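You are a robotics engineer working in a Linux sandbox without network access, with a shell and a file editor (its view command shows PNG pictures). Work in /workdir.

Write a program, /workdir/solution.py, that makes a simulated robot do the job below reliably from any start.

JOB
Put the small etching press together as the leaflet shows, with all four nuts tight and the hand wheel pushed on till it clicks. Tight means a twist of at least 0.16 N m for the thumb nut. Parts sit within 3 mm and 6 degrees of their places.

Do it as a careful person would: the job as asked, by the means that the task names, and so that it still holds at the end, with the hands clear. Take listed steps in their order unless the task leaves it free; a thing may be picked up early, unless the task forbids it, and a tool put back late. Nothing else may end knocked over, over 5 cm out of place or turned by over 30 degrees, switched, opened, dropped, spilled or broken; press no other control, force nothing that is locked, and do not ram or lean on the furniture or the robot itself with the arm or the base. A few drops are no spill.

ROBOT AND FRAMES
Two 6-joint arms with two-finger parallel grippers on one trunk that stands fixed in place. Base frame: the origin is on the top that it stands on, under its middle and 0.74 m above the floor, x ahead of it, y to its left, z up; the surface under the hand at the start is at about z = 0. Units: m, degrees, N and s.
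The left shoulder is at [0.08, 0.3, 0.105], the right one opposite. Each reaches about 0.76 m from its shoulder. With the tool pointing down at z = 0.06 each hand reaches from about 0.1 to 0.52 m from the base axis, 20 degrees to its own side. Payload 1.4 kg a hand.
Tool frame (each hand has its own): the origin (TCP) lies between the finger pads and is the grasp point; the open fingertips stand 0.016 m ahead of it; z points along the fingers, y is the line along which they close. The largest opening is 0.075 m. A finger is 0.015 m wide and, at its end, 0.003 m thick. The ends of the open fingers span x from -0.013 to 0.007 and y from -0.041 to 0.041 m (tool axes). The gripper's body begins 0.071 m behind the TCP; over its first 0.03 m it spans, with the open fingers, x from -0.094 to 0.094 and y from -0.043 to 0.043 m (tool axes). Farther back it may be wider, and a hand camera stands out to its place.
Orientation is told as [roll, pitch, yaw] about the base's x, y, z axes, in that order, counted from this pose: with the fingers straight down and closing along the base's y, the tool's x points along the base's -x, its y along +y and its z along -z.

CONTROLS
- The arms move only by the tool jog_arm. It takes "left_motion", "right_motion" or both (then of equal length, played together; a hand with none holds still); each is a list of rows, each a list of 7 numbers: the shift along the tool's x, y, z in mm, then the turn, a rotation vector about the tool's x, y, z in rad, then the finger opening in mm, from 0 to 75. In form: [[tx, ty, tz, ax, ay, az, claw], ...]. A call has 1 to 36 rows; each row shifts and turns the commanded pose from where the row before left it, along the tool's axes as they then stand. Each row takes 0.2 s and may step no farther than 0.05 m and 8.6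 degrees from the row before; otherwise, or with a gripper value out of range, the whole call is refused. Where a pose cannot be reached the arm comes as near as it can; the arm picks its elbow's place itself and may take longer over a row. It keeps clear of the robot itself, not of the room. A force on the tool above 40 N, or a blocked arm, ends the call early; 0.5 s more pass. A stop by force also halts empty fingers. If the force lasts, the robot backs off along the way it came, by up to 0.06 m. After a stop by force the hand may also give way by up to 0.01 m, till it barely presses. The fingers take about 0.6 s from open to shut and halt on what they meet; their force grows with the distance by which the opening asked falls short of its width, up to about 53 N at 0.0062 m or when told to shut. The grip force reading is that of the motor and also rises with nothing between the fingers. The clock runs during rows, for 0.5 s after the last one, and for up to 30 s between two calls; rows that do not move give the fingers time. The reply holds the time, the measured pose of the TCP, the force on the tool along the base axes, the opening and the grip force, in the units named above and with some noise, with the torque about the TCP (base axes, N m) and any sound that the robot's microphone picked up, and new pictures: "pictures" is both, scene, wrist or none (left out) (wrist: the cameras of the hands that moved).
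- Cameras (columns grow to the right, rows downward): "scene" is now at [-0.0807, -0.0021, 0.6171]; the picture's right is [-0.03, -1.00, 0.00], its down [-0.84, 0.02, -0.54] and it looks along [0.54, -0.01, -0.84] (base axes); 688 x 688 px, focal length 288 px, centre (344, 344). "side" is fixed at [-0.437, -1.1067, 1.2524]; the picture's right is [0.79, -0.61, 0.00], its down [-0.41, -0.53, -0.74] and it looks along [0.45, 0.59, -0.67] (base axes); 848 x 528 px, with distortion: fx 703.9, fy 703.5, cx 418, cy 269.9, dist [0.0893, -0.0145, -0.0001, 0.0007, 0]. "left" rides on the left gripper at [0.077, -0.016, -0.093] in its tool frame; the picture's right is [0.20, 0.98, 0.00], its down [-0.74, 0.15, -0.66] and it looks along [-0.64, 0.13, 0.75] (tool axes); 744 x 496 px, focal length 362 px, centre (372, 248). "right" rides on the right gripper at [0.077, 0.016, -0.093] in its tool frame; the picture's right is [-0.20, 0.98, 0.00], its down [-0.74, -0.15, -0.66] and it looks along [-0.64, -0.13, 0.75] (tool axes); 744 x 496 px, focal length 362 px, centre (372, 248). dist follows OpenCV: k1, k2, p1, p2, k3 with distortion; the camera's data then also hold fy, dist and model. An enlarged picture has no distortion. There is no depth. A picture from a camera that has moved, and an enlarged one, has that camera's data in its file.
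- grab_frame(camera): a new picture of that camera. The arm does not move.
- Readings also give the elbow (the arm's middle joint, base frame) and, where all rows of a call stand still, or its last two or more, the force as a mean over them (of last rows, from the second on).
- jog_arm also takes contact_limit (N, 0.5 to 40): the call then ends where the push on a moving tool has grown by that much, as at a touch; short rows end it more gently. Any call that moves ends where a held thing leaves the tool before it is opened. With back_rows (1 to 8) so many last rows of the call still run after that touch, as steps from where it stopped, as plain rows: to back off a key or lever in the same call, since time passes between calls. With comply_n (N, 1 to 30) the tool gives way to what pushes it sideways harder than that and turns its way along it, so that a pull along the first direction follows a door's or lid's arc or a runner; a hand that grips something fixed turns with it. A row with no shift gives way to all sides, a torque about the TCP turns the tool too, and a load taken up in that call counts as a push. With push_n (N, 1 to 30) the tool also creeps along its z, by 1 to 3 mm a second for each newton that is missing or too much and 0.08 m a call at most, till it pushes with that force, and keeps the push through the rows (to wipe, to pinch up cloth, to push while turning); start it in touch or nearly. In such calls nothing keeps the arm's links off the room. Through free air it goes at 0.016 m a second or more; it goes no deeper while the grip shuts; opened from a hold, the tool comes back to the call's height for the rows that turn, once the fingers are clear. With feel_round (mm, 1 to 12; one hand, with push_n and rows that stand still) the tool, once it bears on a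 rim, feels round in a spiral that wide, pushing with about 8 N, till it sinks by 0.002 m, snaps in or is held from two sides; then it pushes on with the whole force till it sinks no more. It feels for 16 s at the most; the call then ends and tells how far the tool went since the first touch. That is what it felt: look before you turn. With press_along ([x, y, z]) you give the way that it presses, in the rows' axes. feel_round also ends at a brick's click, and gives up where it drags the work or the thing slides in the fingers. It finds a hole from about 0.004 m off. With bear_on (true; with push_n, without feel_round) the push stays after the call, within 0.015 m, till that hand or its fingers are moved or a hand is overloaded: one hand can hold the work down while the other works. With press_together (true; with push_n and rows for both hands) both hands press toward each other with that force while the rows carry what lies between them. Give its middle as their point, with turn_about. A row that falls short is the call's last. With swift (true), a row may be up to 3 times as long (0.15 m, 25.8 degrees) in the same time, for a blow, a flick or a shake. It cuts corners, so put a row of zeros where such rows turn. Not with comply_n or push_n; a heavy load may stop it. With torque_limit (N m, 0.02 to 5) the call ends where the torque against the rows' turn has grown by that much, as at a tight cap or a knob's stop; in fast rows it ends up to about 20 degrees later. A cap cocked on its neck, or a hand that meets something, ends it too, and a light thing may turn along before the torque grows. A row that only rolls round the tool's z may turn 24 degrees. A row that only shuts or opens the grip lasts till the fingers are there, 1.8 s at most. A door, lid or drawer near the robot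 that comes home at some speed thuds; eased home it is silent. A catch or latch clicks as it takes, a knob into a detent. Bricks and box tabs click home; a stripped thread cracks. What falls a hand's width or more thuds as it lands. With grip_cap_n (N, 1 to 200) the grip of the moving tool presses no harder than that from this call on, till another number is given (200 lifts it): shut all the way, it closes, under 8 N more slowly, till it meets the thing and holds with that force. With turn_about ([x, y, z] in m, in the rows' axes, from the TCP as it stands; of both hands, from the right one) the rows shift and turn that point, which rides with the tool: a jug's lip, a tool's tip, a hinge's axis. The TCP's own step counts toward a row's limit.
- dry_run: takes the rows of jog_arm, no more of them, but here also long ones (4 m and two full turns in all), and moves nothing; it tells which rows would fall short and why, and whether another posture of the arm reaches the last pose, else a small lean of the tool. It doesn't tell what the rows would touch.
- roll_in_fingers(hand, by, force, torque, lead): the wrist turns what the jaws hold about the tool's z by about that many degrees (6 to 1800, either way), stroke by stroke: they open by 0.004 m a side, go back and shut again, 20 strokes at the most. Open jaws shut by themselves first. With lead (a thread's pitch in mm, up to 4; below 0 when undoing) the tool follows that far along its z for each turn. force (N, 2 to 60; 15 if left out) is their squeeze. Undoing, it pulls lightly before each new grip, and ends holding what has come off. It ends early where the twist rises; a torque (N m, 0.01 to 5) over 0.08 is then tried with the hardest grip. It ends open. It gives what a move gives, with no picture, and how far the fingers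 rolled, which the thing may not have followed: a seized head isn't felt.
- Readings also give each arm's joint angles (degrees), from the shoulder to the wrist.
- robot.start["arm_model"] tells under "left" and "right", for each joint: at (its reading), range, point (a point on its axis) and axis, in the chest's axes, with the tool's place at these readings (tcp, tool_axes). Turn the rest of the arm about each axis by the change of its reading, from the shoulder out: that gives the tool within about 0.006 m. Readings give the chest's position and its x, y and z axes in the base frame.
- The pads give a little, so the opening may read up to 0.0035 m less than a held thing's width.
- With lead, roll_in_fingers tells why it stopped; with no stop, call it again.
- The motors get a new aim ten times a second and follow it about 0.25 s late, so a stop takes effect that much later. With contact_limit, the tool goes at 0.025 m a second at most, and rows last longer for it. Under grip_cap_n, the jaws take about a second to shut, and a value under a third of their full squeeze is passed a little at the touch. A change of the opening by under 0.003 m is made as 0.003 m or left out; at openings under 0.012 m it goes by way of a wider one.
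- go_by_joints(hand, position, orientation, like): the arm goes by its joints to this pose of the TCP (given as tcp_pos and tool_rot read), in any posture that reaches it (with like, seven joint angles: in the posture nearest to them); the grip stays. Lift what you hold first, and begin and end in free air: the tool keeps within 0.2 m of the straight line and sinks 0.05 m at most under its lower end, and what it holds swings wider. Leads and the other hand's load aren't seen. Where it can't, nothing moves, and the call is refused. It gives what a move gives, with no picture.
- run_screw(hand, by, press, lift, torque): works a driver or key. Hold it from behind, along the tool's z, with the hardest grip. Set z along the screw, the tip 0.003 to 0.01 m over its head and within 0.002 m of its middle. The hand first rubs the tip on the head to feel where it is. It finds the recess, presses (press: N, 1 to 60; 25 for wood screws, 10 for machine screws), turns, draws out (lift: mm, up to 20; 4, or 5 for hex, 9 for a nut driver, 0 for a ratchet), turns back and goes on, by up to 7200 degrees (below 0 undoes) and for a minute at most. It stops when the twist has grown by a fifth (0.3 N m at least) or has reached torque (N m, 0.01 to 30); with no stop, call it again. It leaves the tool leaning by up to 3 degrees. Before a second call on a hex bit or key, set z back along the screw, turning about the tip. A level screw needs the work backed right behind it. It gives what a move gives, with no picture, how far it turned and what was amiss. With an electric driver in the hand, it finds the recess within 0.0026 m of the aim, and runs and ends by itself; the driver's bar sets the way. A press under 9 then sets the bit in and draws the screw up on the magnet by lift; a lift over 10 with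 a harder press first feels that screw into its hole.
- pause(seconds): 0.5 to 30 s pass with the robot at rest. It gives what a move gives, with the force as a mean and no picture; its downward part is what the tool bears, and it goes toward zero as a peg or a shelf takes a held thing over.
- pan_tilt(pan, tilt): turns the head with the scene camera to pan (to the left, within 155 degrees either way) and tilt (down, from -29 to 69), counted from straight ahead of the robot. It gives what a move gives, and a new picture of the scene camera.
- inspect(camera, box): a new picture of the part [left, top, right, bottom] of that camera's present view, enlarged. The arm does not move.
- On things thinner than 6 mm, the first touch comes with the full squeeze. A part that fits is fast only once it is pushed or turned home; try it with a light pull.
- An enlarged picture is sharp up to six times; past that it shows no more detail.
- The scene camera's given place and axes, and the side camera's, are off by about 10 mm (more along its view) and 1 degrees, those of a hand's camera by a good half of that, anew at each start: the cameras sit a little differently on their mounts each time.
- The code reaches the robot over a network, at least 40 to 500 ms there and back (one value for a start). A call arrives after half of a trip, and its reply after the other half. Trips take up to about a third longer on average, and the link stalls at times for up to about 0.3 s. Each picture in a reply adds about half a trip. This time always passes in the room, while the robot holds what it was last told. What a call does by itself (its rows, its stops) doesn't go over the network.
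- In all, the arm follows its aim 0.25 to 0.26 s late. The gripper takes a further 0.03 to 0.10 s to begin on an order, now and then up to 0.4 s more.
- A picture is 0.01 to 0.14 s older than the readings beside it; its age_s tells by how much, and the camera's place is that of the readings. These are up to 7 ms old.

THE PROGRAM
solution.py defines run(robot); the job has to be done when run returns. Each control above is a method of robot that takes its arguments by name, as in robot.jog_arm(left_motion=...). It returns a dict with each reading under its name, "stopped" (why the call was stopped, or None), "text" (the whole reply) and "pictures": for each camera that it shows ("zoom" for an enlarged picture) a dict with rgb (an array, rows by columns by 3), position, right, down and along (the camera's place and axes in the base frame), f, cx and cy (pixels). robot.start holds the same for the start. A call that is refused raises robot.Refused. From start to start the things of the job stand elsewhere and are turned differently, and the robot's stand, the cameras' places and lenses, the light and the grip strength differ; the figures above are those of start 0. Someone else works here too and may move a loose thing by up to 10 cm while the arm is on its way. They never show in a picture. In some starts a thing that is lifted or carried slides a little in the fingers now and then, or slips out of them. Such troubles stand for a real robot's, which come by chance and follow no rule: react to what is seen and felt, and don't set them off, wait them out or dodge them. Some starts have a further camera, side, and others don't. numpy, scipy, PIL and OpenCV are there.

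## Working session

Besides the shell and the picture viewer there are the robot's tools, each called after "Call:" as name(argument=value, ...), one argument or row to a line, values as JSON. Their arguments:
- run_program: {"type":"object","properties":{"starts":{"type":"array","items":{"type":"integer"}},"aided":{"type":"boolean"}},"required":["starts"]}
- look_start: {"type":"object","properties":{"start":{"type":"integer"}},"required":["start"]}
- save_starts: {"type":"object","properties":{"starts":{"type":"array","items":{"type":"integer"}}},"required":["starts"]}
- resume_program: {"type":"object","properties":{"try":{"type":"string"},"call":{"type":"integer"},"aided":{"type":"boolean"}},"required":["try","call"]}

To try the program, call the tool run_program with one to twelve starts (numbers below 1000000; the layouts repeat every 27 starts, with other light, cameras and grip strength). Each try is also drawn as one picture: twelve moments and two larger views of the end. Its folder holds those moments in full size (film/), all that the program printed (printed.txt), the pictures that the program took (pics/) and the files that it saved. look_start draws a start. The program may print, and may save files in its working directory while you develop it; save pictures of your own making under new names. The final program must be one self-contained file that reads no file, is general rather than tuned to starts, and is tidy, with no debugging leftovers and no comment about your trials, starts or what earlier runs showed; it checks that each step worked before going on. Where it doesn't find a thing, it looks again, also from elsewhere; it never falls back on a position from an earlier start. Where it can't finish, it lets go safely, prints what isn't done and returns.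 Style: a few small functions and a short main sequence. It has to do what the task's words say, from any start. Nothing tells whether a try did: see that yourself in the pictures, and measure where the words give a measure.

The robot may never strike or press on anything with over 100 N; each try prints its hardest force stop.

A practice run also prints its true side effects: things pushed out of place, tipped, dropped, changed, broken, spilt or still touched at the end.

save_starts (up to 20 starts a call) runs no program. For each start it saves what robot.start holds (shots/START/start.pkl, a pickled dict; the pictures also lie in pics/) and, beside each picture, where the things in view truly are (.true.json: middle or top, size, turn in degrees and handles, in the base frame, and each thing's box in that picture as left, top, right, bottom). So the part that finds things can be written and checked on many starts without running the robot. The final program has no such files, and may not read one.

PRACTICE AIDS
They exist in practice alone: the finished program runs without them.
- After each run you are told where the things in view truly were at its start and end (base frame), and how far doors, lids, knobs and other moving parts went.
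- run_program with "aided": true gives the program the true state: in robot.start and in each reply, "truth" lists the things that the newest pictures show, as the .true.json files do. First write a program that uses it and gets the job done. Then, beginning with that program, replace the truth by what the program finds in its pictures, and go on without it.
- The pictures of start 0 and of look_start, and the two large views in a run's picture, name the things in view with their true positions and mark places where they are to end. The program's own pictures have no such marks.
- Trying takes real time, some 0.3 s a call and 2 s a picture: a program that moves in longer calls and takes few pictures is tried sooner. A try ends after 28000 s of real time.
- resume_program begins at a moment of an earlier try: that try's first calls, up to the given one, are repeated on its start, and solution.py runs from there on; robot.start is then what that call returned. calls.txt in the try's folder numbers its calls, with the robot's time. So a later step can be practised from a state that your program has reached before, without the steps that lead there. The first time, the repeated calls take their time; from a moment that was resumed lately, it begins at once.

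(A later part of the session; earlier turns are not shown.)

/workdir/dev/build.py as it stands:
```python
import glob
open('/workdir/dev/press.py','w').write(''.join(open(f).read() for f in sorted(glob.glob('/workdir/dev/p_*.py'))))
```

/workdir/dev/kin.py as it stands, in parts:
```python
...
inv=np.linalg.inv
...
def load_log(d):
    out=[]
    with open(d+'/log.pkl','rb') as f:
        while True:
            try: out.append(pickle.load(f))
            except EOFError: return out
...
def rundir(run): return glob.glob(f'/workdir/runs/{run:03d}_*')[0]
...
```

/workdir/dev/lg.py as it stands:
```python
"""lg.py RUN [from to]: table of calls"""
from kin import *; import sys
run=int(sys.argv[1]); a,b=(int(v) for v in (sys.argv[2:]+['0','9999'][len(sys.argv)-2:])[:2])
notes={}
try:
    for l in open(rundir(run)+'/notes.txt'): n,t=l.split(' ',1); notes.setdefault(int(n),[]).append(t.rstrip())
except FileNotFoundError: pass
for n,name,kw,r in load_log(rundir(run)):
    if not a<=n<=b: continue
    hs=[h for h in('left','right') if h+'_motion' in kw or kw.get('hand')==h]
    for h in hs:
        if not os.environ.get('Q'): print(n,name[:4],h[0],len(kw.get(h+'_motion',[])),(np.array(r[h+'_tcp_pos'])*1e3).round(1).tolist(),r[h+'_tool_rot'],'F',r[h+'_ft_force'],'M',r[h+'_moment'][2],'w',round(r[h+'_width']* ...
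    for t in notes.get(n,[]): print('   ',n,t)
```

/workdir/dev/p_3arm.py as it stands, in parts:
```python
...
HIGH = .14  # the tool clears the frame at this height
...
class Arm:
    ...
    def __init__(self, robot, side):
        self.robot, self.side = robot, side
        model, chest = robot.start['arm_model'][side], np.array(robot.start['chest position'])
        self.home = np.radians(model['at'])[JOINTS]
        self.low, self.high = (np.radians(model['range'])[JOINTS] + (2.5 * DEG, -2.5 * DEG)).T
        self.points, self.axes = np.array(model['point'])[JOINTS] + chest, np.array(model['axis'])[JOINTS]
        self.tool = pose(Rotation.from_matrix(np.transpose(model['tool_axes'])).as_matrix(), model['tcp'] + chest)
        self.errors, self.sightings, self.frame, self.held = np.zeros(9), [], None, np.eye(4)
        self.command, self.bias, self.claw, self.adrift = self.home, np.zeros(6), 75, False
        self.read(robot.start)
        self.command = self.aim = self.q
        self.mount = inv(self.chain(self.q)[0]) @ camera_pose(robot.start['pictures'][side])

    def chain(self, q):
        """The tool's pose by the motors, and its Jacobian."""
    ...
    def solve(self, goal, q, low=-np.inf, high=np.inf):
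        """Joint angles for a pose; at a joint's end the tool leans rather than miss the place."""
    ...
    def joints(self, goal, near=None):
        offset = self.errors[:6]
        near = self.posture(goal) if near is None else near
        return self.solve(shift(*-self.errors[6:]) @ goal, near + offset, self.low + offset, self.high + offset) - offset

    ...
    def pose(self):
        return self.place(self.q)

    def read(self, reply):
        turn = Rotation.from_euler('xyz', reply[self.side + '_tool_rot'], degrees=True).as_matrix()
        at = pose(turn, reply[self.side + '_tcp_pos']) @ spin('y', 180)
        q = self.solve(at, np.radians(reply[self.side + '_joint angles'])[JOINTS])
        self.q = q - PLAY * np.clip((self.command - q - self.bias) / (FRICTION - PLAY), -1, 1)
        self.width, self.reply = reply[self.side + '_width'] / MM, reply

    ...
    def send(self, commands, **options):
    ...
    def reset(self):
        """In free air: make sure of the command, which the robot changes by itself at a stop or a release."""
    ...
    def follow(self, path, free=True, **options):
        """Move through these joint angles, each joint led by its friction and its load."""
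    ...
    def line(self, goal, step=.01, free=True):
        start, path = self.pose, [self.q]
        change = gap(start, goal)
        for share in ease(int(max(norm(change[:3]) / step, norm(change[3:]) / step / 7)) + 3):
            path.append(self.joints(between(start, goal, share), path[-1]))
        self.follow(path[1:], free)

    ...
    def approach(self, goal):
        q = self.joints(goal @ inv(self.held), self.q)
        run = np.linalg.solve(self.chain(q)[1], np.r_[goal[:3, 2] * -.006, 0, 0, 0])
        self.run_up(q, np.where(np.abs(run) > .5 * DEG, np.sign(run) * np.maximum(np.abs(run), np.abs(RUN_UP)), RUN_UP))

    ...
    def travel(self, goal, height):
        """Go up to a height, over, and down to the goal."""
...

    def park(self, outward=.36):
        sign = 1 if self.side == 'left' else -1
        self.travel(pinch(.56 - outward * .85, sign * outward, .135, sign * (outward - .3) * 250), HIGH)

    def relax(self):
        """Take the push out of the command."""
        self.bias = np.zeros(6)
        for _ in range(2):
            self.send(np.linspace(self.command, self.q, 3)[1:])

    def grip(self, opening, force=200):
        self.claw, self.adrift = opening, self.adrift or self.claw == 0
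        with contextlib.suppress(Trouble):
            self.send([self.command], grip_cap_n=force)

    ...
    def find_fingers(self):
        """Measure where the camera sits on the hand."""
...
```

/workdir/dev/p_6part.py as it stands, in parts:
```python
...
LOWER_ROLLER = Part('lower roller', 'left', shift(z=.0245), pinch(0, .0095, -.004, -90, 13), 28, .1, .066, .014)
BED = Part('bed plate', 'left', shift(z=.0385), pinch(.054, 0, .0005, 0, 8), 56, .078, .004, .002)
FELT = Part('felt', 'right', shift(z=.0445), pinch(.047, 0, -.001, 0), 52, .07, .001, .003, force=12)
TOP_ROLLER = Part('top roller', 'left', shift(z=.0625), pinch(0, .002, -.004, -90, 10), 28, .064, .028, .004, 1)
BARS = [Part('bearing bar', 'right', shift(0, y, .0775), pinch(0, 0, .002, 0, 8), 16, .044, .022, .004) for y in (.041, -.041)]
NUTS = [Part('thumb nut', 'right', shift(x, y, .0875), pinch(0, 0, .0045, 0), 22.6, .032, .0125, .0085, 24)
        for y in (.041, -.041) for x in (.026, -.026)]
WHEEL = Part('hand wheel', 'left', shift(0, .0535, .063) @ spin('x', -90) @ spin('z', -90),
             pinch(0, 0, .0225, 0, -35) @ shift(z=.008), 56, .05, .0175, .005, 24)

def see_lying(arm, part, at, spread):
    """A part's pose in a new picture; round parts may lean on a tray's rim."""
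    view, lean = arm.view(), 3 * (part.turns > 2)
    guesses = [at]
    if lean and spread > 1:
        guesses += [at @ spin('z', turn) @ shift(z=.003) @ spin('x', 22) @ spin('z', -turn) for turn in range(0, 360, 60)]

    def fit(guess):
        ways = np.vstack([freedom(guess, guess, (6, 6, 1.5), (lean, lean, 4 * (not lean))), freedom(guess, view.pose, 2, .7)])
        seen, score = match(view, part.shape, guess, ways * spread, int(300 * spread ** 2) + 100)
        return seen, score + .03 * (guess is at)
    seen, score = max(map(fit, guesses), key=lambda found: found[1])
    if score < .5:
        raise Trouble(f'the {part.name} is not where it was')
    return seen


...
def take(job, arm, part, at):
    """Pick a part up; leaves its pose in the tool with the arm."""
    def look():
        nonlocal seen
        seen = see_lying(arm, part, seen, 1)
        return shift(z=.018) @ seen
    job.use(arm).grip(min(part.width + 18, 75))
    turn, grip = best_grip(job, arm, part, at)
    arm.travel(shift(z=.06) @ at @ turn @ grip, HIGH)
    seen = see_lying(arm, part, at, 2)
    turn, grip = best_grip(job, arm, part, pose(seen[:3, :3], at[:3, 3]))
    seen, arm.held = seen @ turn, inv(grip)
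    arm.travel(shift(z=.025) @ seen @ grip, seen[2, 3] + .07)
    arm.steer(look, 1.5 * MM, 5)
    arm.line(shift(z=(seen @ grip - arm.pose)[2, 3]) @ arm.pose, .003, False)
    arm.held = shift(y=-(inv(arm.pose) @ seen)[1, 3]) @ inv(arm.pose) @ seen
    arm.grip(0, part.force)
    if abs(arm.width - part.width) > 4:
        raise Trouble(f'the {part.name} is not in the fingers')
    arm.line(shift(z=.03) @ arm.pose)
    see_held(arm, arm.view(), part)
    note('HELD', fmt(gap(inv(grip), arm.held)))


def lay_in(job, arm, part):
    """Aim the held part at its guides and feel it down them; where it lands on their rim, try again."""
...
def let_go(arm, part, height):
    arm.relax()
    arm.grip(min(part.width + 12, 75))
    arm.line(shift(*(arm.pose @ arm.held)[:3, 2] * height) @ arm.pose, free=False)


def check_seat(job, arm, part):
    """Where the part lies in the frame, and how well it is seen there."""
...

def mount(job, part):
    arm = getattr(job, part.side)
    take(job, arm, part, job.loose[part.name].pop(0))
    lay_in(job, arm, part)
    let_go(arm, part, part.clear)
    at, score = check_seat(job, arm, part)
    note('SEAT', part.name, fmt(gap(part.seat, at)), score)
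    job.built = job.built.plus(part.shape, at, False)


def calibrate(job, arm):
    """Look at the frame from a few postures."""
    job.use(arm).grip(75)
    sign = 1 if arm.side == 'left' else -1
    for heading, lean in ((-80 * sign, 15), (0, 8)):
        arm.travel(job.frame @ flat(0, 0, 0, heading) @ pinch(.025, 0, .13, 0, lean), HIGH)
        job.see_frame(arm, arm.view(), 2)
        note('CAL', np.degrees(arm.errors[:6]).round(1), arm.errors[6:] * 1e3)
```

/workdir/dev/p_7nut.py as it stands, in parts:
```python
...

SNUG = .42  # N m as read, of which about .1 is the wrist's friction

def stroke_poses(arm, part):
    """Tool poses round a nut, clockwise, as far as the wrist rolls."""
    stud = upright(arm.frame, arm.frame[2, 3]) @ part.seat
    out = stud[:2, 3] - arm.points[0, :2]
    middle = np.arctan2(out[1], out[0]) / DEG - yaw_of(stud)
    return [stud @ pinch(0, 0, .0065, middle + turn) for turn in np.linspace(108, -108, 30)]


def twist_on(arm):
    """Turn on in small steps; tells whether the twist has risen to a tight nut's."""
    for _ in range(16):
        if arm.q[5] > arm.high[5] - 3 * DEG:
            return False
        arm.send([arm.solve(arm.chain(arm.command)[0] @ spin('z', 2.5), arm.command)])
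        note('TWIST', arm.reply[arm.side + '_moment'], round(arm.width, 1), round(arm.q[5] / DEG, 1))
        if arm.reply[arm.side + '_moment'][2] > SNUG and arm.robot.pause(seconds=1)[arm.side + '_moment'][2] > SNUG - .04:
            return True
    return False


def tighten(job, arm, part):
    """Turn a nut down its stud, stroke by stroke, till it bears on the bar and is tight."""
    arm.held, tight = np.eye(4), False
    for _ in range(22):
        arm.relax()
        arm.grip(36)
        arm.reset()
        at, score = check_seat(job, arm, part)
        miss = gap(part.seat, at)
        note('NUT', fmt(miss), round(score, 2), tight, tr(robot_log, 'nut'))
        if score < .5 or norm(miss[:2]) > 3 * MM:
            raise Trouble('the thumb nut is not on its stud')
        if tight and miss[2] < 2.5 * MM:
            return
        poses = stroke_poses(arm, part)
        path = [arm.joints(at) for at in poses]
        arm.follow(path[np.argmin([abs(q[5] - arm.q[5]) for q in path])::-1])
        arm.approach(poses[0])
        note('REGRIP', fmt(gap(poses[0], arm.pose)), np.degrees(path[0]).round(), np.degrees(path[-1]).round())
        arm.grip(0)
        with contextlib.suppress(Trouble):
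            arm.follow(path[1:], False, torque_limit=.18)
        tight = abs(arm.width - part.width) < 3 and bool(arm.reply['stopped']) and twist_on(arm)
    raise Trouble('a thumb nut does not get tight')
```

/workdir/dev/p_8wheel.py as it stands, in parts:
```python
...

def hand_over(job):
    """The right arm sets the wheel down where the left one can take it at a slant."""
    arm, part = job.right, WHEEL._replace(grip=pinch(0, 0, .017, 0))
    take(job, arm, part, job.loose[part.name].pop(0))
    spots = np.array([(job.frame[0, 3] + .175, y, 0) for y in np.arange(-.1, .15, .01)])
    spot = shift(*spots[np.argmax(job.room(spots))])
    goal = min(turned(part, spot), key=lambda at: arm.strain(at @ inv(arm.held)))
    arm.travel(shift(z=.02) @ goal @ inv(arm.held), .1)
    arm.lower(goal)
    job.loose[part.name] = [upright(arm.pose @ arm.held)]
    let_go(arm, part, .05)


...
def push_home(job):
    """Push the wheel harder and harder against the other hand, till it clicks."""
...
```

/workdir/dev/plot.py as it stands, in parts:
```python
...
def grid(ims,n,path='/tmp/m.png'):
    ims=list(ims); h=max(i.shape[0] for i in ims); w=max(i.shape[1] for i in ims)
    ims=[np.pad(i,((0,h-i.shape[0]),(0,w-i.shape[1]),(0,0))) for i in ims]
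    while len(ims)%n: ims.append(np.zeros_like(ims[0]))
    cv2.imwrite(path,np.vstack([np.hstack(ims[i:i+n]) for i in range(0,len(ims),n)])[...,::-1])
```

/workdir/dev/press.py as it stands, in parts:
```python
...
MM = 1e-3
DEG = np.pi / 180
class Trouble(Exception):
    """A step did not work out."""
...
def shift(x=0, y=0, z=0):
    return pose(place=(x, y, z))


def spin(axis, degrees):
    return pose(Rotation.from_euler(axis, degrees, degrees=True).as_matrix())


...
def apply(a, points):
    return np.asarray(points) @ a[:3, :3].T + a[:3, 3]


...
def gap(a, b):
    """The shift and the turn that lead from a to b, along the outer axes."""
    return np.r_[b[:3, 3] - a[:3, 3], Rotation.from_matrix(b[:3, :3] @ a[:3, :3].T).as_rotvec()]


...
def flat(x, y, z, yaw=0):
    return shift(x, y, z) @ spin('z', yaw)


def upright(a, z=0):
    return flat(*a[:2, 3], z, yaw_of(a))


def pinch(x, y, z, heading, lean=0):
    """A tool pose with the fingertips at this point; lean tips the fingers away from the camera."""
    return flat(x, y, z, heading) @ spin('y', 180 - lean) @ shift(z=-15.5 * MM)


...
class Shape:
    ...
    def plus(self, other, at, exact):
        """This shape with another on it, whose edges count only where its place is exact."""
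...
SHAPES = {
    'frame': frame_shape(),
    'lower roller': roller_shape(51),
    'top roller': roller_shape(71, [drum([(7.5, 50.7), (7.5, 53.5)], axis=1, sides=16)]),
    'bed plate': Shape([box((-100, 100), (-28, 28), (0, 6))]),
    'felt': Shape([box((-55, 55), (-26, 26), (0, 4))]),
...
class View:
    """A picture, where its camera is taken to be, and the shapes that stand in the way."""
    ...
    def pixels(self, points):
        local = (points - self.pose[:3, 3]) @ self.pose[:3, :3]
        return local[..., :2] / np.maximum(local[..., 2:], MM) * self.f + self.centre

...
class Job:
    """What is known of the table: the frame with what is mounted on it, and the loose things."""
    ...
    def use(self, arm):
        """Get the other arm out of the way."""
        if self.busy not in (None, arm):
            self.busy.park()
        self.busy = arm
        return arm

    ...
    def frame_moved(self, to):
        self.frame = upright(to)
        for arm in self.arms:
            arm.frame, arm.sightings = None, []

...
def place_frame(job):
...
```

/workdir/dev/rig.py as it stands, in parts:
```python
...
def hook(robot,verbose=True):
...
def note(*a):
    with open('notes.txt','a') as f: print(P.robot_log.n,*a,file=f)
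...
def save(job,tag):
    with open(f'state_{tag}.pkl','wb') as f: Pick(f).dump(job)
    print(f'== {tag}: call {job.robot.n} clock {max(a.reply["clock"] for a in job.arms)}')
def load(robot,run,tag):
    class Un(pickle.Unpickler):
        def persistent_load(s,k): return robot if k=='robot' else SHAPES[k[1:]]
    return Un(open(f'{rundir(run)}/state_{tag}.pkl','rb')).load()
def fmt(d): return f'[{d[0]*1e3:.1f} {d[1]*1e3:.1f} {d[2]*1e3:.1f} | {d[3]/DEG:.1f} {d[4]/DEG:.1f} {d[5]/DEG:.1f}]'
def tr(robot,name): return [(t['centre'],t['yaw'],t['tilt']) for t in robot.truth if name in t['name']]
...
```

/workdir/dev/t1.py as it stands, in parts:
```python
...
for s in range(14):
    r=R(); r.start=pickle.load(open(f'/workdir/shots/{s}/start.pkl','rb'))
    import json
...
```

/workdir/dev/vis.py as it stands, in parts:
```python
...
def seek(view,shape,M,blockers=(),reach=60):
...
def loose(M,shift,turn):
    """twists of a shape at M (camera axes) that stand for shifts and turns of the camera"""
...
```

View /workdir/runs/025_start3/film.png

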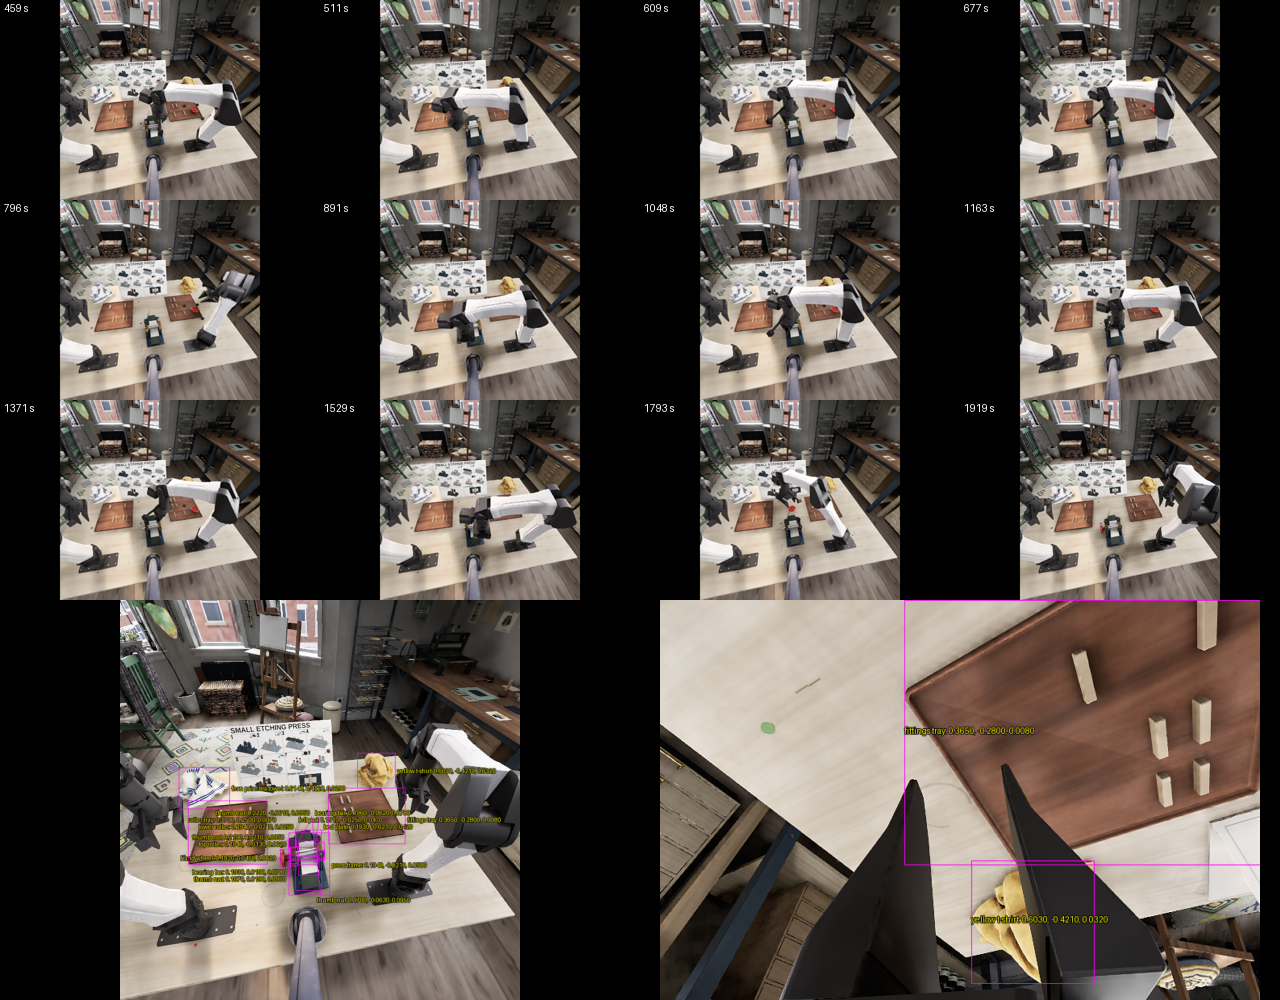

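```bash
cd /workdir/dev; python3 - <<'E'
from kin import *
L=load_log(rundir(25))
for n,name,kw,r in L:
    if name=='pause': print(n,r['right_moment'],r['right_ft_force'],r['right_joint angles'][-1])
print([ (n,r['right_moment'][2]) for n,name,kw,r in L if 'torque_limit' in kw])
for n,name,kw,r in L:
    if 128<=n<=147 and r.get('truth'): print(n,[t for t in r['truth'] if 'nut' in t['name']][0])
print([(n,name,r.get('clock')) for n,name,kw,r in L[56:66]])
E
tail -3 ../runs/025_start3/calls.txt; ls -la --time-style=full-iso ../runs/025_start3/im | awk 'NR==4 || NR%40==0 {print $7,$9}'; Q=1 python3 lg.py 25 590 640 | grep -E 'STEER|LOW' | cut -c1-100
```

```text
136 [-0.31, 0.18, 0.37] [-1.9, -6.5, -0.2] -82.5
138 [-0.25, 0.17, 0.36] [-1.7, -7.4, 0.3] -79.6
140 [-0.24, 0.19, 0.32] [-0.9, -4.2, -0.1] -77.0
142 [-0.27, 0.22, 0.4] [-1.2, -6.3, -0.2] -75.0
283 [-0.16, 0.03, 0.36] [0.5, -7.7, 0.5] -72.1
285 [-0.15, 0.08, 0.38] [-1.0, -5.9, -0.6] -70.0
287 [-0.03, -0.13, 0.49] [-1.9, -6.4, 0.2] -68.1
422 [-0.21, 0.25, 0.37] [-0.9, -5.0, -0.6] -80.3
424 [-0.3, 0.38, 0.33] [0.0, -4.0, -1.1] -78.0
426 [-0.02, 0.22, 0.34] [-1.9, -5.9, 0.1] -75.3
428 [-0.26, 0.35, 0.4] [-1.1, -5.0, -0.8] -73.3
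567 [-0.23, 0.1, 0.29] [-2.0, -5.1, -0.2] -56.1
569 [-0.12, 0.13, 0.37] [-2.5, -4.8, -0.1] -54.1
571 [-0.07, 0.01, 0.4] [-2.6, -5.7, -0.1] -52.0
[(42, 0.11), (51, 0.06), (60, 0.09), (69, 0.06), (78, 0.09), (87, 0.09), (96, 0.07), (105, 0.11), (114, 0.11), (123, 0.22), (132, -0.11), (186, 0.12), (195, 0.08), (204, 0.05), (213, 0.11), (222, 0.08), (231, 0.08), (240, 0.11), (249, 0.09), (258, 0.08), (267, 0.18), (276, -0.02), (328, 0.11), (337, 0.1), (346, 0.05), (355, 0.11), (364, 0.09), (373, 0.11), (382, 0.09), (391, 0.1), (400, 0.08), (409, 0.18), (418, -0.26), (466, 0.11), (475, 0.09), (484, 0.11), (493, 0.12), (502, 0.1), (511, 0.09), (520, 0.1), (529, 0.09), (538, 0.09), (547, 0.12), (556, -0.13)]
128 {'name': 'thumb nut', 'centre': [0.219, 0.021, 0.095], 'size': [0.023, 0.023, 0.014], 'yaw': -104.0, 'tilt': 0, 'foot_top_z': [0.088, 0.102]}
129 {'name': 'thumb nut', 'centre': [0.219, 0.021, 0.095], 'size': [0.023, 0.023, 0.014], 'yaw': -104.0, 'tilt': 0, 'foot_top_z': [0.088, 0.102]}
130 {'name': 'thumb nut', 'centre': [0.219, 0.021, 0.095], 'size': [0.023, 0.023, 0.014], 'yaw': -104.0, 'tilt': 0, 'foot_top_z': [0.088, 0.102]}
131 {'name': 'thumb nut', 'centre': [0.219, 0.021, 0.095], 'size': [0.023, 0.023, 0.014], 'yaw': -104.0, 'tilt': 0, 'foot_top_z': [0.088, 0.102]}
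132 {'name': 'thumb nut', 'centre': [0.219, 0.021, 0.095], 'size': [0.023, 0.023, 0.014], 'yaw': -122.0, 'tilt': 0, 'foot_top_z': [0.088, 0.102]}
133 {'name': 'thumb nut', 'centre': [0.219, 0.021, 0.095], 'size': [0.023, 0.023, 0.014], 'yaw': -122.0, 'tilt': 0, 'foot_top_z': [0.088, 0.102]}
134 {'name': 'thumb nut', 'centre': [0.219, 0.021, 0.095], 'size': [0.023, 0.023, 0.014], 'yaw': -122.0, 'tilt': 0, 'foot_top_z': [0.088, 0.102]}
135 {'name': 'thumb nut', 'centre': [0.219, 0.021, 0.095], 'size': [0.023, 0.023, 0.014], 'yaw': -123.0, 'tilt': 0, 'foot_top_z': [0.088, 0.102]}
136 {'name': 'thumb nut', 'centre': [0.219, 0.021, 0.095], 'size': [0.023, 0.023, 0.014], 'yaw': -124.0, 'tilt': 0, 'foot_top_z': [0.088, 0.102]}
137 {'name': 'thumb nut', 'centre': [0.219, 0.021, 0.095], 'size': [0.023, 0.023, 0.014], 'yaw': -126.0, 'tilt': 0, 'foot_top_z': [0.088, 0.102]}
138 {'name': 'thumb nut', 'centre': [0.219, 0.021, 0.095], 'size': [0.023, 0.023, 0.014], 'yaw': -127.0, 'tilt': 0, 'foot_top_z': [0.088, 0.102]}
139 {'name': 'thumb nut', 'centre': [0.219, 0.021, 0.095], 'size': [0.023, 0.023, 0.014], 'yaw': -128.0, 'tilt': 0, 'foot_top_z': [0.088, 0.102]}
140 {'name': 'thumb nut', 'centre': [0.219, 0.021, 0.095], 'size': [0.023, 0.023, 0.014], 'yaw': -129.0, 'tilt': 0, 'foot_top_z': [0.088, 0.102]}
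141 {'name': 'thumb nut', 'centre': [0.219, 0.021, 0.095], 'size': [0.023, 0.023, 0.014], 'yaw': -130.0, 'tilt': 0, 'foot_top_z': [0.088, 0.102]}
142 {'name': 'thumb nut', 'centre': [0.219, 0.021, 0.095], 'size': [0.023, 0.023, 0.014], 'yaw': -130.0, 'tilt': 0, 'foot_top_z': [0.088, 0.102]}
143 {'name': 'thumb nut', 'centre': [0.219, 0.021, 0.095], 'size': [0.023, 0.023, 0.014], 'yaw': -130.0, 'tilt': 0, 'foot_top_z': [0.088, 0.102]}
144 {'name': 'thumb nut', 'centre': [0.219, 0.021, 0.095], 'size': [0.023, 0.023, 0.014], 'yaw': -130.0, 'tilt': 0, 'foot_top_z': [0.088, 0.102]}
145 {'name': 'thumb nut', 'centre': [0.219, 0.021, 0.095], 'size': [0.023, 0.023, 0.014], 'yaw': -130.0, 'tilt': 0, 'foot_top_z': [0.088, 0.102]}
146 {'name': 'thumb nut', 'centre': [0.219, 0.021, 0.095], 'size': [0.023, 0.023, 0.014], 'yaw': -130.0, 'tilt': 0, 'foot_top_z': [0.088, 0.102]}
147 {'name': 'thumb nut', 'centre': [0.219, 0.021, 0.095], 'size': [0.023, 0.023, 0.014], 'yaw': -130.0, 'tilt': 0, 'foot_top_z': [0.088, 0.102]}
[(56, 'grab_frame', None), (57, 'jog_arm', 570.6), (58, 'jog_arm', 573.2), (59, 'jog_arm', 574.2), (60, 'jog_arm', 581.3), (61, 'jog_arm', 582.3), (62, 'jog_arm', 583.3), (63, 'jog_arm', 584.3), (64, 'go_by_joints', 585.1), (65, 'grab_frame', None)]
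1008 1912.2 s jog_arm
1009 1913.1 s go_by_joints
1010 1918.5 s jog_arm
21:03:34.312769948 0000_right.jpg
21:13:03.184744401 0200_right.jpg
21:27:24.645356607 0471_right.jpg
    594 LOWER [-1.4 -0.2 6.0 | -0.0 0.3 -0.0]
    595 LOWER [-2.7 -0.3 -0.1 | -0.0 0.5 -0.0]
    596 LOWER [-2.7 -0.5 0.0 | -0.0 0.2 -0.0]
    610 STEER [-2.9 0.6 9.1 | -0.9 2.5 0.1]
    612 STEER [0.5 -0.9 -0.3 | -0.4 2.0 -0.1]
    620 STEER [2.5 5.7 7.2 | -0.1 -0.2 0.5]
    622 STEER [-2.0 2.7 1.9 | 0.3 -0.2 -0.0]
    624 STEER [-1.2 -2.5 7.4 | -0.2 0.4 -0.0]
    626 STEER [-2.7 0.0 1.5 | 0.2 -0.2 0.6]
    628 STEER [-0.7 -0.2 0.2 | 0.1 -0.2 0.1]
    630 STEER [0.0 0.7 -0.9 | 0.1 -0.3 -0.2]
    632 STEER [-0.1 -0.7 -1.4 | -0.1 -0.2 0.1]
    634 STEER [-0.2 0.0 -1.4 | -0.0 -0.5 -0.1]
    635 LOWER [-2.4 0.1 12.5 | 0.6 0.2 -0.0]
    636 LOWER [-2.2 -0.0 2.9 | 0.5 0.2 -0.3]
    637 LOWER [-2.8 1.1 1.1 | 1.1 0.8 -0.0]
    638 LOW hand wheel [-2.8 -0.3 1.6 | 0.9 0.1 0.2]
```

```bash
cd /workdir/dev; cat > v1.py <<'E'
from rig import *; from plot import grid
ims=[]
for s in range(14):
    st=pickle.load(open(f'/workdir/shots/{s}/start.pkl','rb')); v=View(st['pictures']['scene'])
    X,Y=np.meshgrid(np.arange(.62,.02,-.0025),np.arange(.6,-.7,-.0025),indexing='ij')
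    px=v.pixels(np.dstack([X,Y,0*X+.005])).astype(np.float32); im=cv2.remap(v.rgb,px,None,cv2.INTER_CUBIC); cv2.putText(im,f"{s} {st['head pan, tilt']}",(3,14),0,.45,(255,255,0),1); ims.append(im)
grid(ims,3)
E
python3 v1.py
```

```text
(no output)
```

View /tmp/m.png

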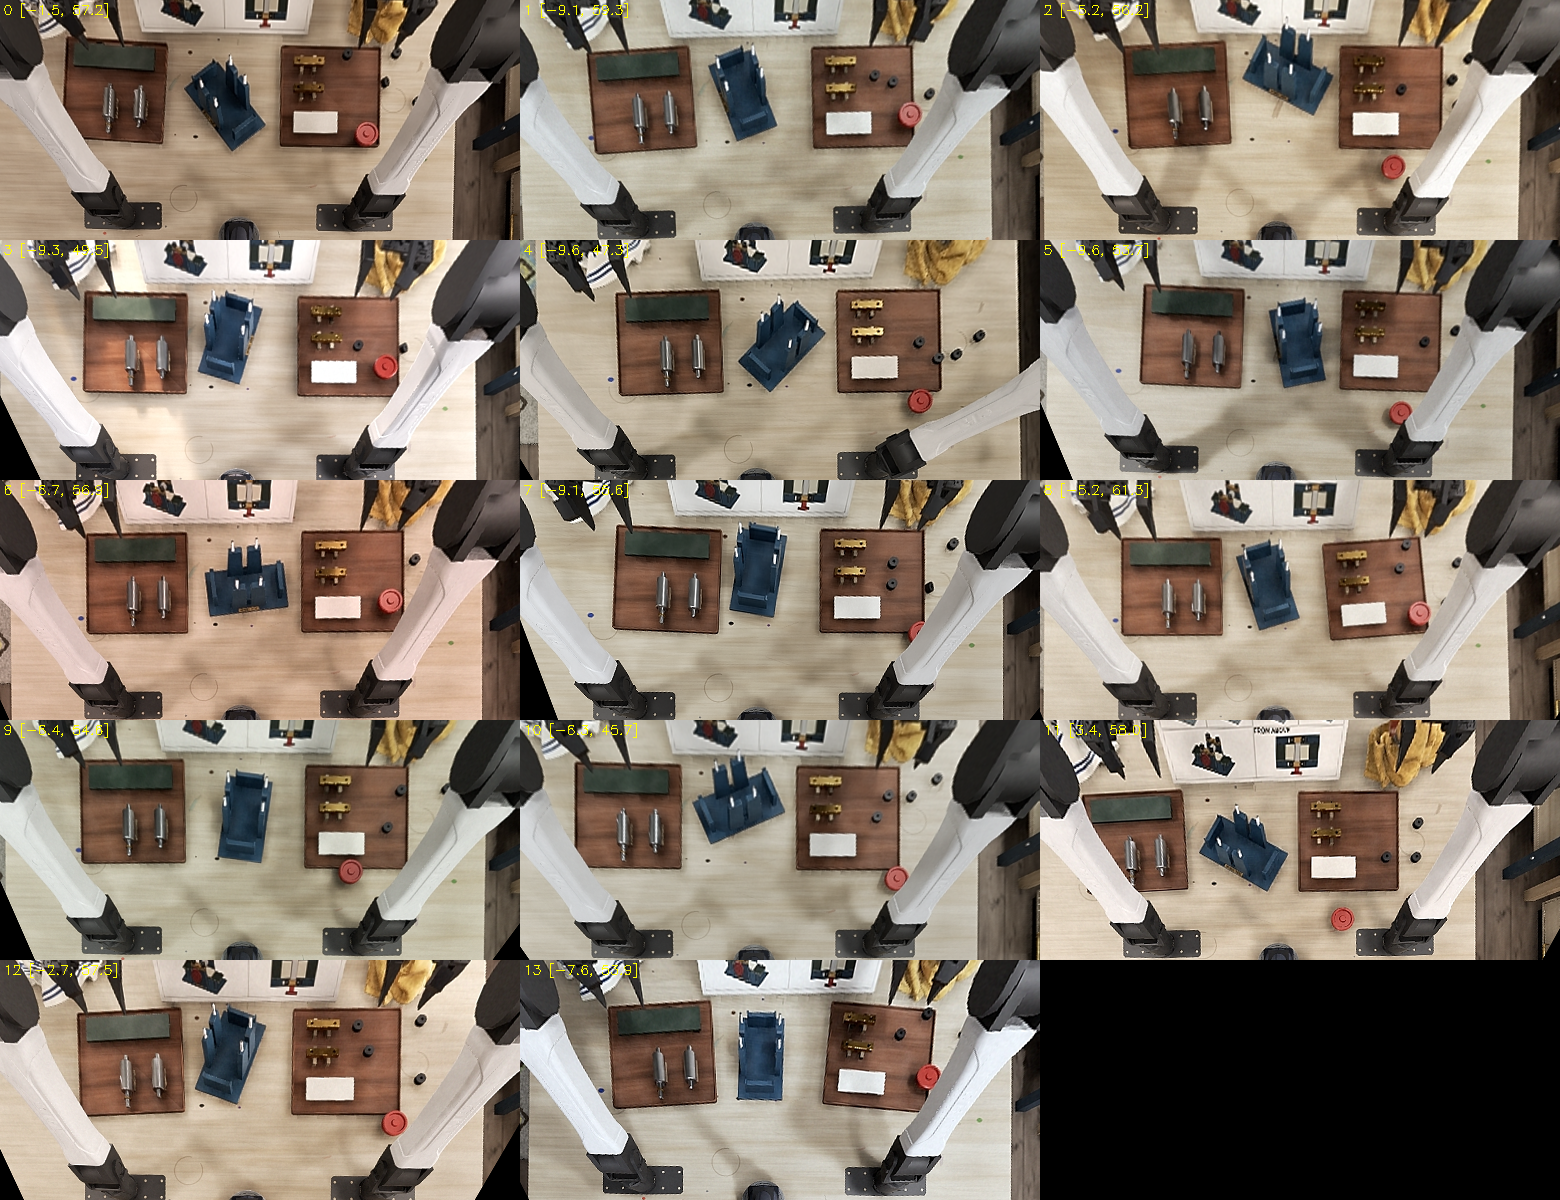

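```bash
cd /workdir/dev; cat t1.py; time python3 t1.py 2>&1 | tail -30; python3 - <<'E'
import json,glob
for s in range(14):
    t=json.load(open(glob.glob(f'/workdir/shots/{s}/pics/*scene.true.json')[0])); t=t if isinstance(t,list) else t['things']
    print(s,[(x['centre'],x['tilt']) for x in t if 'nut' in x['name'] or 'wheel' in x['name']])
E
```

```text
from rig import *
class R: pass
for s in range(14):
    r=R(); r.start=pickle.load(open(f'/workdir/shots/{s}/start.pkl','rb'))
    import json
    r.start['truth']=[t for f in glob.glob(f'/workdir/shots/{s}/pics/*.true.json') for t in json.load(open(f))['things']]
    job=Job(r); truth_survey(job,0); t=time.time()
    st=frame_station(job); out=[]
    for i in range(5):
        route=frame_route(job,st); arm,grip,done=best_hold(job,route); out.append((arm.side,len(done),len(route)))
        if len(done)==len(route) or len(done)<2: break
        job.frame=done[-1]
    print(s,st[:2,3].round(3),out,round(time.time()-t,1))
0 [ 0.195 -0.03 ] [('right', 20, 20)] 1.2
1 [ 0.195 -0.03 ] [('right', 14, 14)] 1.0
2 [ 0.195 -0.03 ] [('right', 18, 26), ('right', 10, 10)] 2.3
3 [ 0.195 -0.03 ] [('right', 30, 37), ('right', 9, 9)] 2.9
4 [ 0.195 -0.03 ] [('right', 19, 19)] 1.2
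5 [ 0.195 -0.03 ] [('right', 12, 12)] 0.8
6 [ 0.195 -0.03 ] [('left', 26, 26)] 1.3
7 [ 0.195 -0.03 ] [('left', 14, 14)] 0.7
8 [ 0.195 -0.03 ] [('left', 28, 36), ('left', 10, 10)] 2.1
9 [ 0.195 -0.03 ] [('left', 12, 12)] 0.8
10 [ 0.195 -0.03 ] [('right', 27, 27)] 2.1
11 [ 0.205 -0.03 ] [('left', 24, 24)] 1.8
12 [ 0.195 -0.03 ] [('left', 15, 15)] 1.2
13 [ 0.195 -0.03 ] [('left', 13, 13)] 0.8
0 [([0.475, -0.396, 0.007], 0), ([0.355, -0.453, 0.007], 0), ([0.466, -0.269, 0.012], 0), ([0.4, -0.367, 0.009], 30), ([0.259, -0.312, 0.02], 0)]
1 [([0.319, -0.504, 0.007], 0), ([0.367, -0.446, 0.007], 0), ([0.394, -0.352, 0.012], 0), ([0.411, -0.307, 0.012], 0), ([0.303, -0.384, 0.02], 0)]
2 [([0.407, -0.43, 0.007], 0), ([0.347, -0.445, 0.007], 0), ([0.379, -0.302, 0.012], 0), ([0.46, -0.47, 0.007], 0), ([0.186, -0.281, 0.015], 0)]
3 [([0.239, -0.479, 0.007], 0), ([0.359, -0.416, 0.009], 32), ([0.226, -0.4, 0.007], 0), ([0.362, -0.301, 0.012], 0), ([0.3, -0.36, 0.02], 0)]
4 [([0.315, -0.446, 0.013], 9), ([0.328, -0.494, 0.007], 0), ([0.372, -0.551, 0.007], 0), ([0.355, -0.4, 0.012], 0), ([0.208, -0.394, 0.015], 0)]
5 [([0.294, -0.497, 0.007], 0), ([0.364, -0.367, 0.012], 0), ([0.398, -0.448, 0.007], 0), ([0.209, -0.411, 0.007], 0), ([0.179, -0.305, 0.015], 0)]
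6 [([0.415, -0.433, 0.007], 0), ([0.215, -0.398, 0.007], 0), ([0.358, -0.468, 0.007], 0), ([0.265, -0.434, 0.007], 0), ([0.3, -0.36, 0.02], 0)]
7 [([0.454, -0.476, 0.007], 0), ([0.347, -0.416, 0.009], 32), ([0.352, -0.324, 0.012], 0), ([0.404, -0.327, 0.012], 0), ([0.228, -0.387, 0.015], 0)]
8 [([0.405, -0.321, 0.012], 0), ([0.466, -0.339, 0.012], 0), ([0.424, -0.473, 0.007], 0), ([0.321, -0.443, 0.007], 0), ([0.279, -0.36, 0.02], 0)]
9 [([0.215, -0.454, 0.007], 0), ([0.425, -0.384, 0.012], 0), ([0.335, -0.352, 0.012], 0), ([0.435, -0.501, 0.007], 0), ([0.222, -0.259, 0.015], 0)]
10 [([0.459, -0.447, 0.007], 0), ([0.363, -0.298, 0.012], 0), ([0.414, -0.325, 0.012], 0), ([0.417, -0.384, 0.007], 0), ([0.211, -0.341, 0.015], 0)]
11 [([0.357, -0.356, 0.007], 0), ([0.169, -0.343, 0.007], 0), ([0.271, -0.35, 0.007], 0), ([0.27, -0.273, 0.012], 0), ([0.112, -0.16, 0.015], 0)]
12 [([0.443, -0.253, 0.012], 0), ([0.384, -0.279, 0.012], 0), ([0.459, -0.402, 0.007], 0), ([0.322, -0.402, 0.007], 0), ([0.21, -0.336, 0.015], 0)]
13 [([0.462, -0.392, 0.012], 0), ([0.277, -0.471, 0.007], 0), ([0.412, -0.327, 0.012], 0), ([0.418, -0.485, 0.007], 0), ([0.299, -0.385, 0.02], 0)]
real	0m22.754s
user	0m20.383s
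sys	0m0.336s
```

```bash
cd /workdir/dev; python3 - <<'E'
s=open('p_3arm.py').read()
s=s.replace("""    def park(self, outward=.36):
        sign = 1 if self.side == 'left' else -1
        self.travel(pinch(.56 - outward * .85, sign * outward, .135, sign * (outward - .3) * 250), HIGH)
""","""    def park(self, outward=85):
        bearing = outward if self.side == 'left' else -outward
        self.travel(flat(*self.points[0, :2], 0, bearing) @ pinch(.26, 0, .135, 0), HIGH)
""")
open('p_3arm.py','w').write(s)
s=open('p_7nut.py').read()
s=s.replace("SNUG = .42","SNUG = .38")
a=s.index('def twist_on'); 
s=s[:a]+'''def twist_on(arm):
    """Turn on in small steps; tells whether the twist stays at a tight nut's."""
    twists = [0]
    while len(twists) < 16 and arm.q[5] < arm.high[5] - 3 * DEG and min(twists[-2:]) < SNUG:
        arm.send([arm.solve(arm.chain(arm.command)[0] @ spin('z', 2), arm.command)])
        twists.append(arm.reply[arm.side + '_moment'][2])
    note('TWIST', twists, round(arm.width, 1), round(arm.q[5] / DEG, 1))
    arm.relax()
    return min(twists[-2:]) >= SNUG


def tighten(job, arm, part):
    """Turn a nut down its stud, stroke by stroke, till it bears on the bar and is tight."""
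    arm.relax()
    arm.held, tight = np.eye(4), False
    for _ in range(22):
        arm.grip(36)
        arm.reset()
        at, score = check_seat(job, arm, part)
        miss = gap(part.seat, at)
        note('NUT', fmt(miss), round(score, 2), tight)
        if score < .5 or norm(miss[:2]) > 3 * MM:
            raise Trouble('the thumb nut is not on its stud')
        if tight and miss[2] < 2 * MM:
            return
        poses = stroke_poses(arm, part)
        path = [arm.joints(at) for at in poses]
        arm.follow(path[np.argmin([abs(q[5] - arm.q[5]) for q in path])::-1])
        arm.approach(poses[0])
        arm.grip(0)
        with contextlib.suppress(Trouble):
            arm.follow(path[1:], False, torque_limit=.18)
        tight = holds(arm, part) and bool(arm.reply['stopped']) and twist_on(arm)
    raise Trouble('a thumb nut does not get tight')


'''
open('p_7nut.py','w').write(s)
s=open('p_6part.py').read()
a=s.index('def mount'); b=s.index('def calibrate'); s=s[:a]+s[b:]
s=s.replace('''def see_lying(''','''def holds(arm, part):
    return arm.claw == 0 and abs(arm.width - part.width) < 4


def see_lying(''')
s=s.replace("    if abs(arm.width - part.width) > 4:\n","    if not holds(arm, part):\n")
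open('p_6part.py','w').write(s)
s=open('p_8wheel.py').read()
s=s.replace("""    arm, part = job.right, WHEEL._replace(grip=pinch(0, 0, .017, 0))
    take(job, arm, part, job.loose[part.name].pop(0))""","""    arm, part = job.right, WHEEL._replace(grip=pinch(0, 0, .017, 0))
    take(job, arm, part, at)""").replace("def hand_over(job):","def hand_over(job, at):").replace("""    job.loose[part.name] = [upright(arm.pose @ arm.held)]
    let_go(arm, part, .05)
""","""    at = upright(arm.pose @ arm.held)
    let_go(arm, part, .05)
    return at
""")
open('p_8wheel.py','w').write(s)
E
cat > p_9main.py <<'E'
# ---------------------------------------------------------------- the job

def fetch(job, arm, part):
    if not job.loose.get(part.name):
        seek(job, part.name)
    at = job.loose[part.name].pop(0)
    if part is WHEEL and at[1, 3] < -.11:
        at = hand_over(job, at)
    take(job, arm, part, at)


def settle(job, arm, part):
    """Let a part go in its seat, make it fast, and see that it sits right."""
    if part is WHEEL:
        push_home(job)
    if part.name == 'thumb nut':
        tighten(job, arm, part)
    let_go(arm, part, min(part.clear, .06))
    at, score = check_seat(job, arm, part)
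    note('SEAT', part.name, fmt(gap(part.seat, at)), round(score, 2), tr(robot_log, part.name), tr(robot_log, 'press frame'))
    job.built = job.built.plus(part.shape, at, False)


def withdraw(job, part):
    """After trouble: take the hands straight up, with the part if it is still held."""
    for arm in job.arms:
        with contextlib.suppress(Trouble):
            arm.relax()
            if arm.claw == 0 and not holds(arm, part):
                arm.grip(min(arm.width + 12, 75))
            arm.line(shift(z=max(HIGH - arm.pose[2, 3], 0)) @ arm.pose, free=False)


def mount(job, part):
    arm = getattr(job, part.side)
    for _ in range(4):
        try:
            if not holds(arm, part):
                fetch(job, arm, part)
            lay_in(job, job.use(arm), part)
            return settle(job, arm, part)
        except Trouble as trouble:
            print(f'{trouble}; looking again')
            note('TROUBLE', trouble)
            withdraw(job, part)
            survey(job)
    raise Trouble(f'the {part.name} could not be mounted')


def wake(job):
    for arm in job.arms:
        for outward in (15, 0, 35):
            arm.park(outward)
            if arm.find_fingers():
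                break
E
python3 build.py
cat >> rig.py <<'E'
def tiles(job):
    sc=View(job.robot.start['pictures']['scene']); out=[]
    for y in (.36,-.03,-.42):
        u=np.clip(sc.pixels(np.array([.26,y,0])),115,688-115).round()
        out.append(job.robot.inspect(camera='scene',box=[int(v) for v in (*(u-115),*(u+115))]))
    return out
def fake_survey(job,noise=.006):
    for arm in job.arms: arm.park()
    job.busy=None; first=job.frame is None
    th={(t['name'],tuple(t['centre'])):t for r in [job.robot.start]*first+tiles(job) for t in r.get('truth') or []}
    rng=np.random.default_rng(job.robot.n); job.trays=[]; job.loose={}
    note('TRUTH',[(t['name'],t['centre'],t.get('yaw'),t.get('tilt')) for t in th.values() if 'tray' not in t['name'] and 'yaw' in t])
    fr=[flat(*t['centre'][:2],0,t['yaw']+180) for t in th.values() if t['name']=='press frame'][0]
    if first or norm(gap(job.frame,fr)[:2])>.02: job.frame_moved(fr)
    for t in th.values():
        x,y,z=t['centre']; l=apply(inv(fr),t['centre']); x,y=np.array([x,y])+rng.normal(size=2)*noise; n=t['name'].replace(' pad',''); yaw=t.get('yaw',0)
        if 'tray' in n: job.trays.append(flat(x,y,0,yaw))
        elif n in SHAPES and not(abs(l[0])<.1 and abs(l[1])<.055):
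            z={'lower roller':z,'top roller':z,'bed plate':z-.003,'felt':z-.002,'bearing bar':z,'thumb nut':z-.007,'hand wheel':z-.0145}[n]
            at=flat(x,y,z,yaw+180)
            job.loose.setdefault(n,[]).append(at@shift(y=-.01*(n=='top roller')))
def fake_seek(job,name):
    fake_survey(job)
    if not job.loose.get(name): raise Trouble(f'no {name} is to be seen')
E
cat > ../solution.py <<'E'
import sys; sys.path.insert(0,'/workdir/dev')
from rig import *
def run(robot):
    robot=hook(robot); P.survey=fake_survey; P.seek=fake_seek
    job=Job(robot); wake(job); fake_survey(job); save(job,'woke')
    try:
        for k in range(3):
            try: place_frame(job); break
            except Trouble as e: print(e); note('TROUBLE',e); withdraw(job,WHEEL); fake_survey(job)
        calibrate(job,job.right); calibrate(job,job.left); save(job,'frame')
        for k,part in enumerate([LOWER_ROLLER,BED,FELT,TOP_ROLLER,*BARS,*NUTS,WHEEL]):
            mount(job,part); save(job,f'p{k}')
    except Trouble as e: print('GAVE UP',e)
    fake_survey(job)
E
```

```text
(no output)
```

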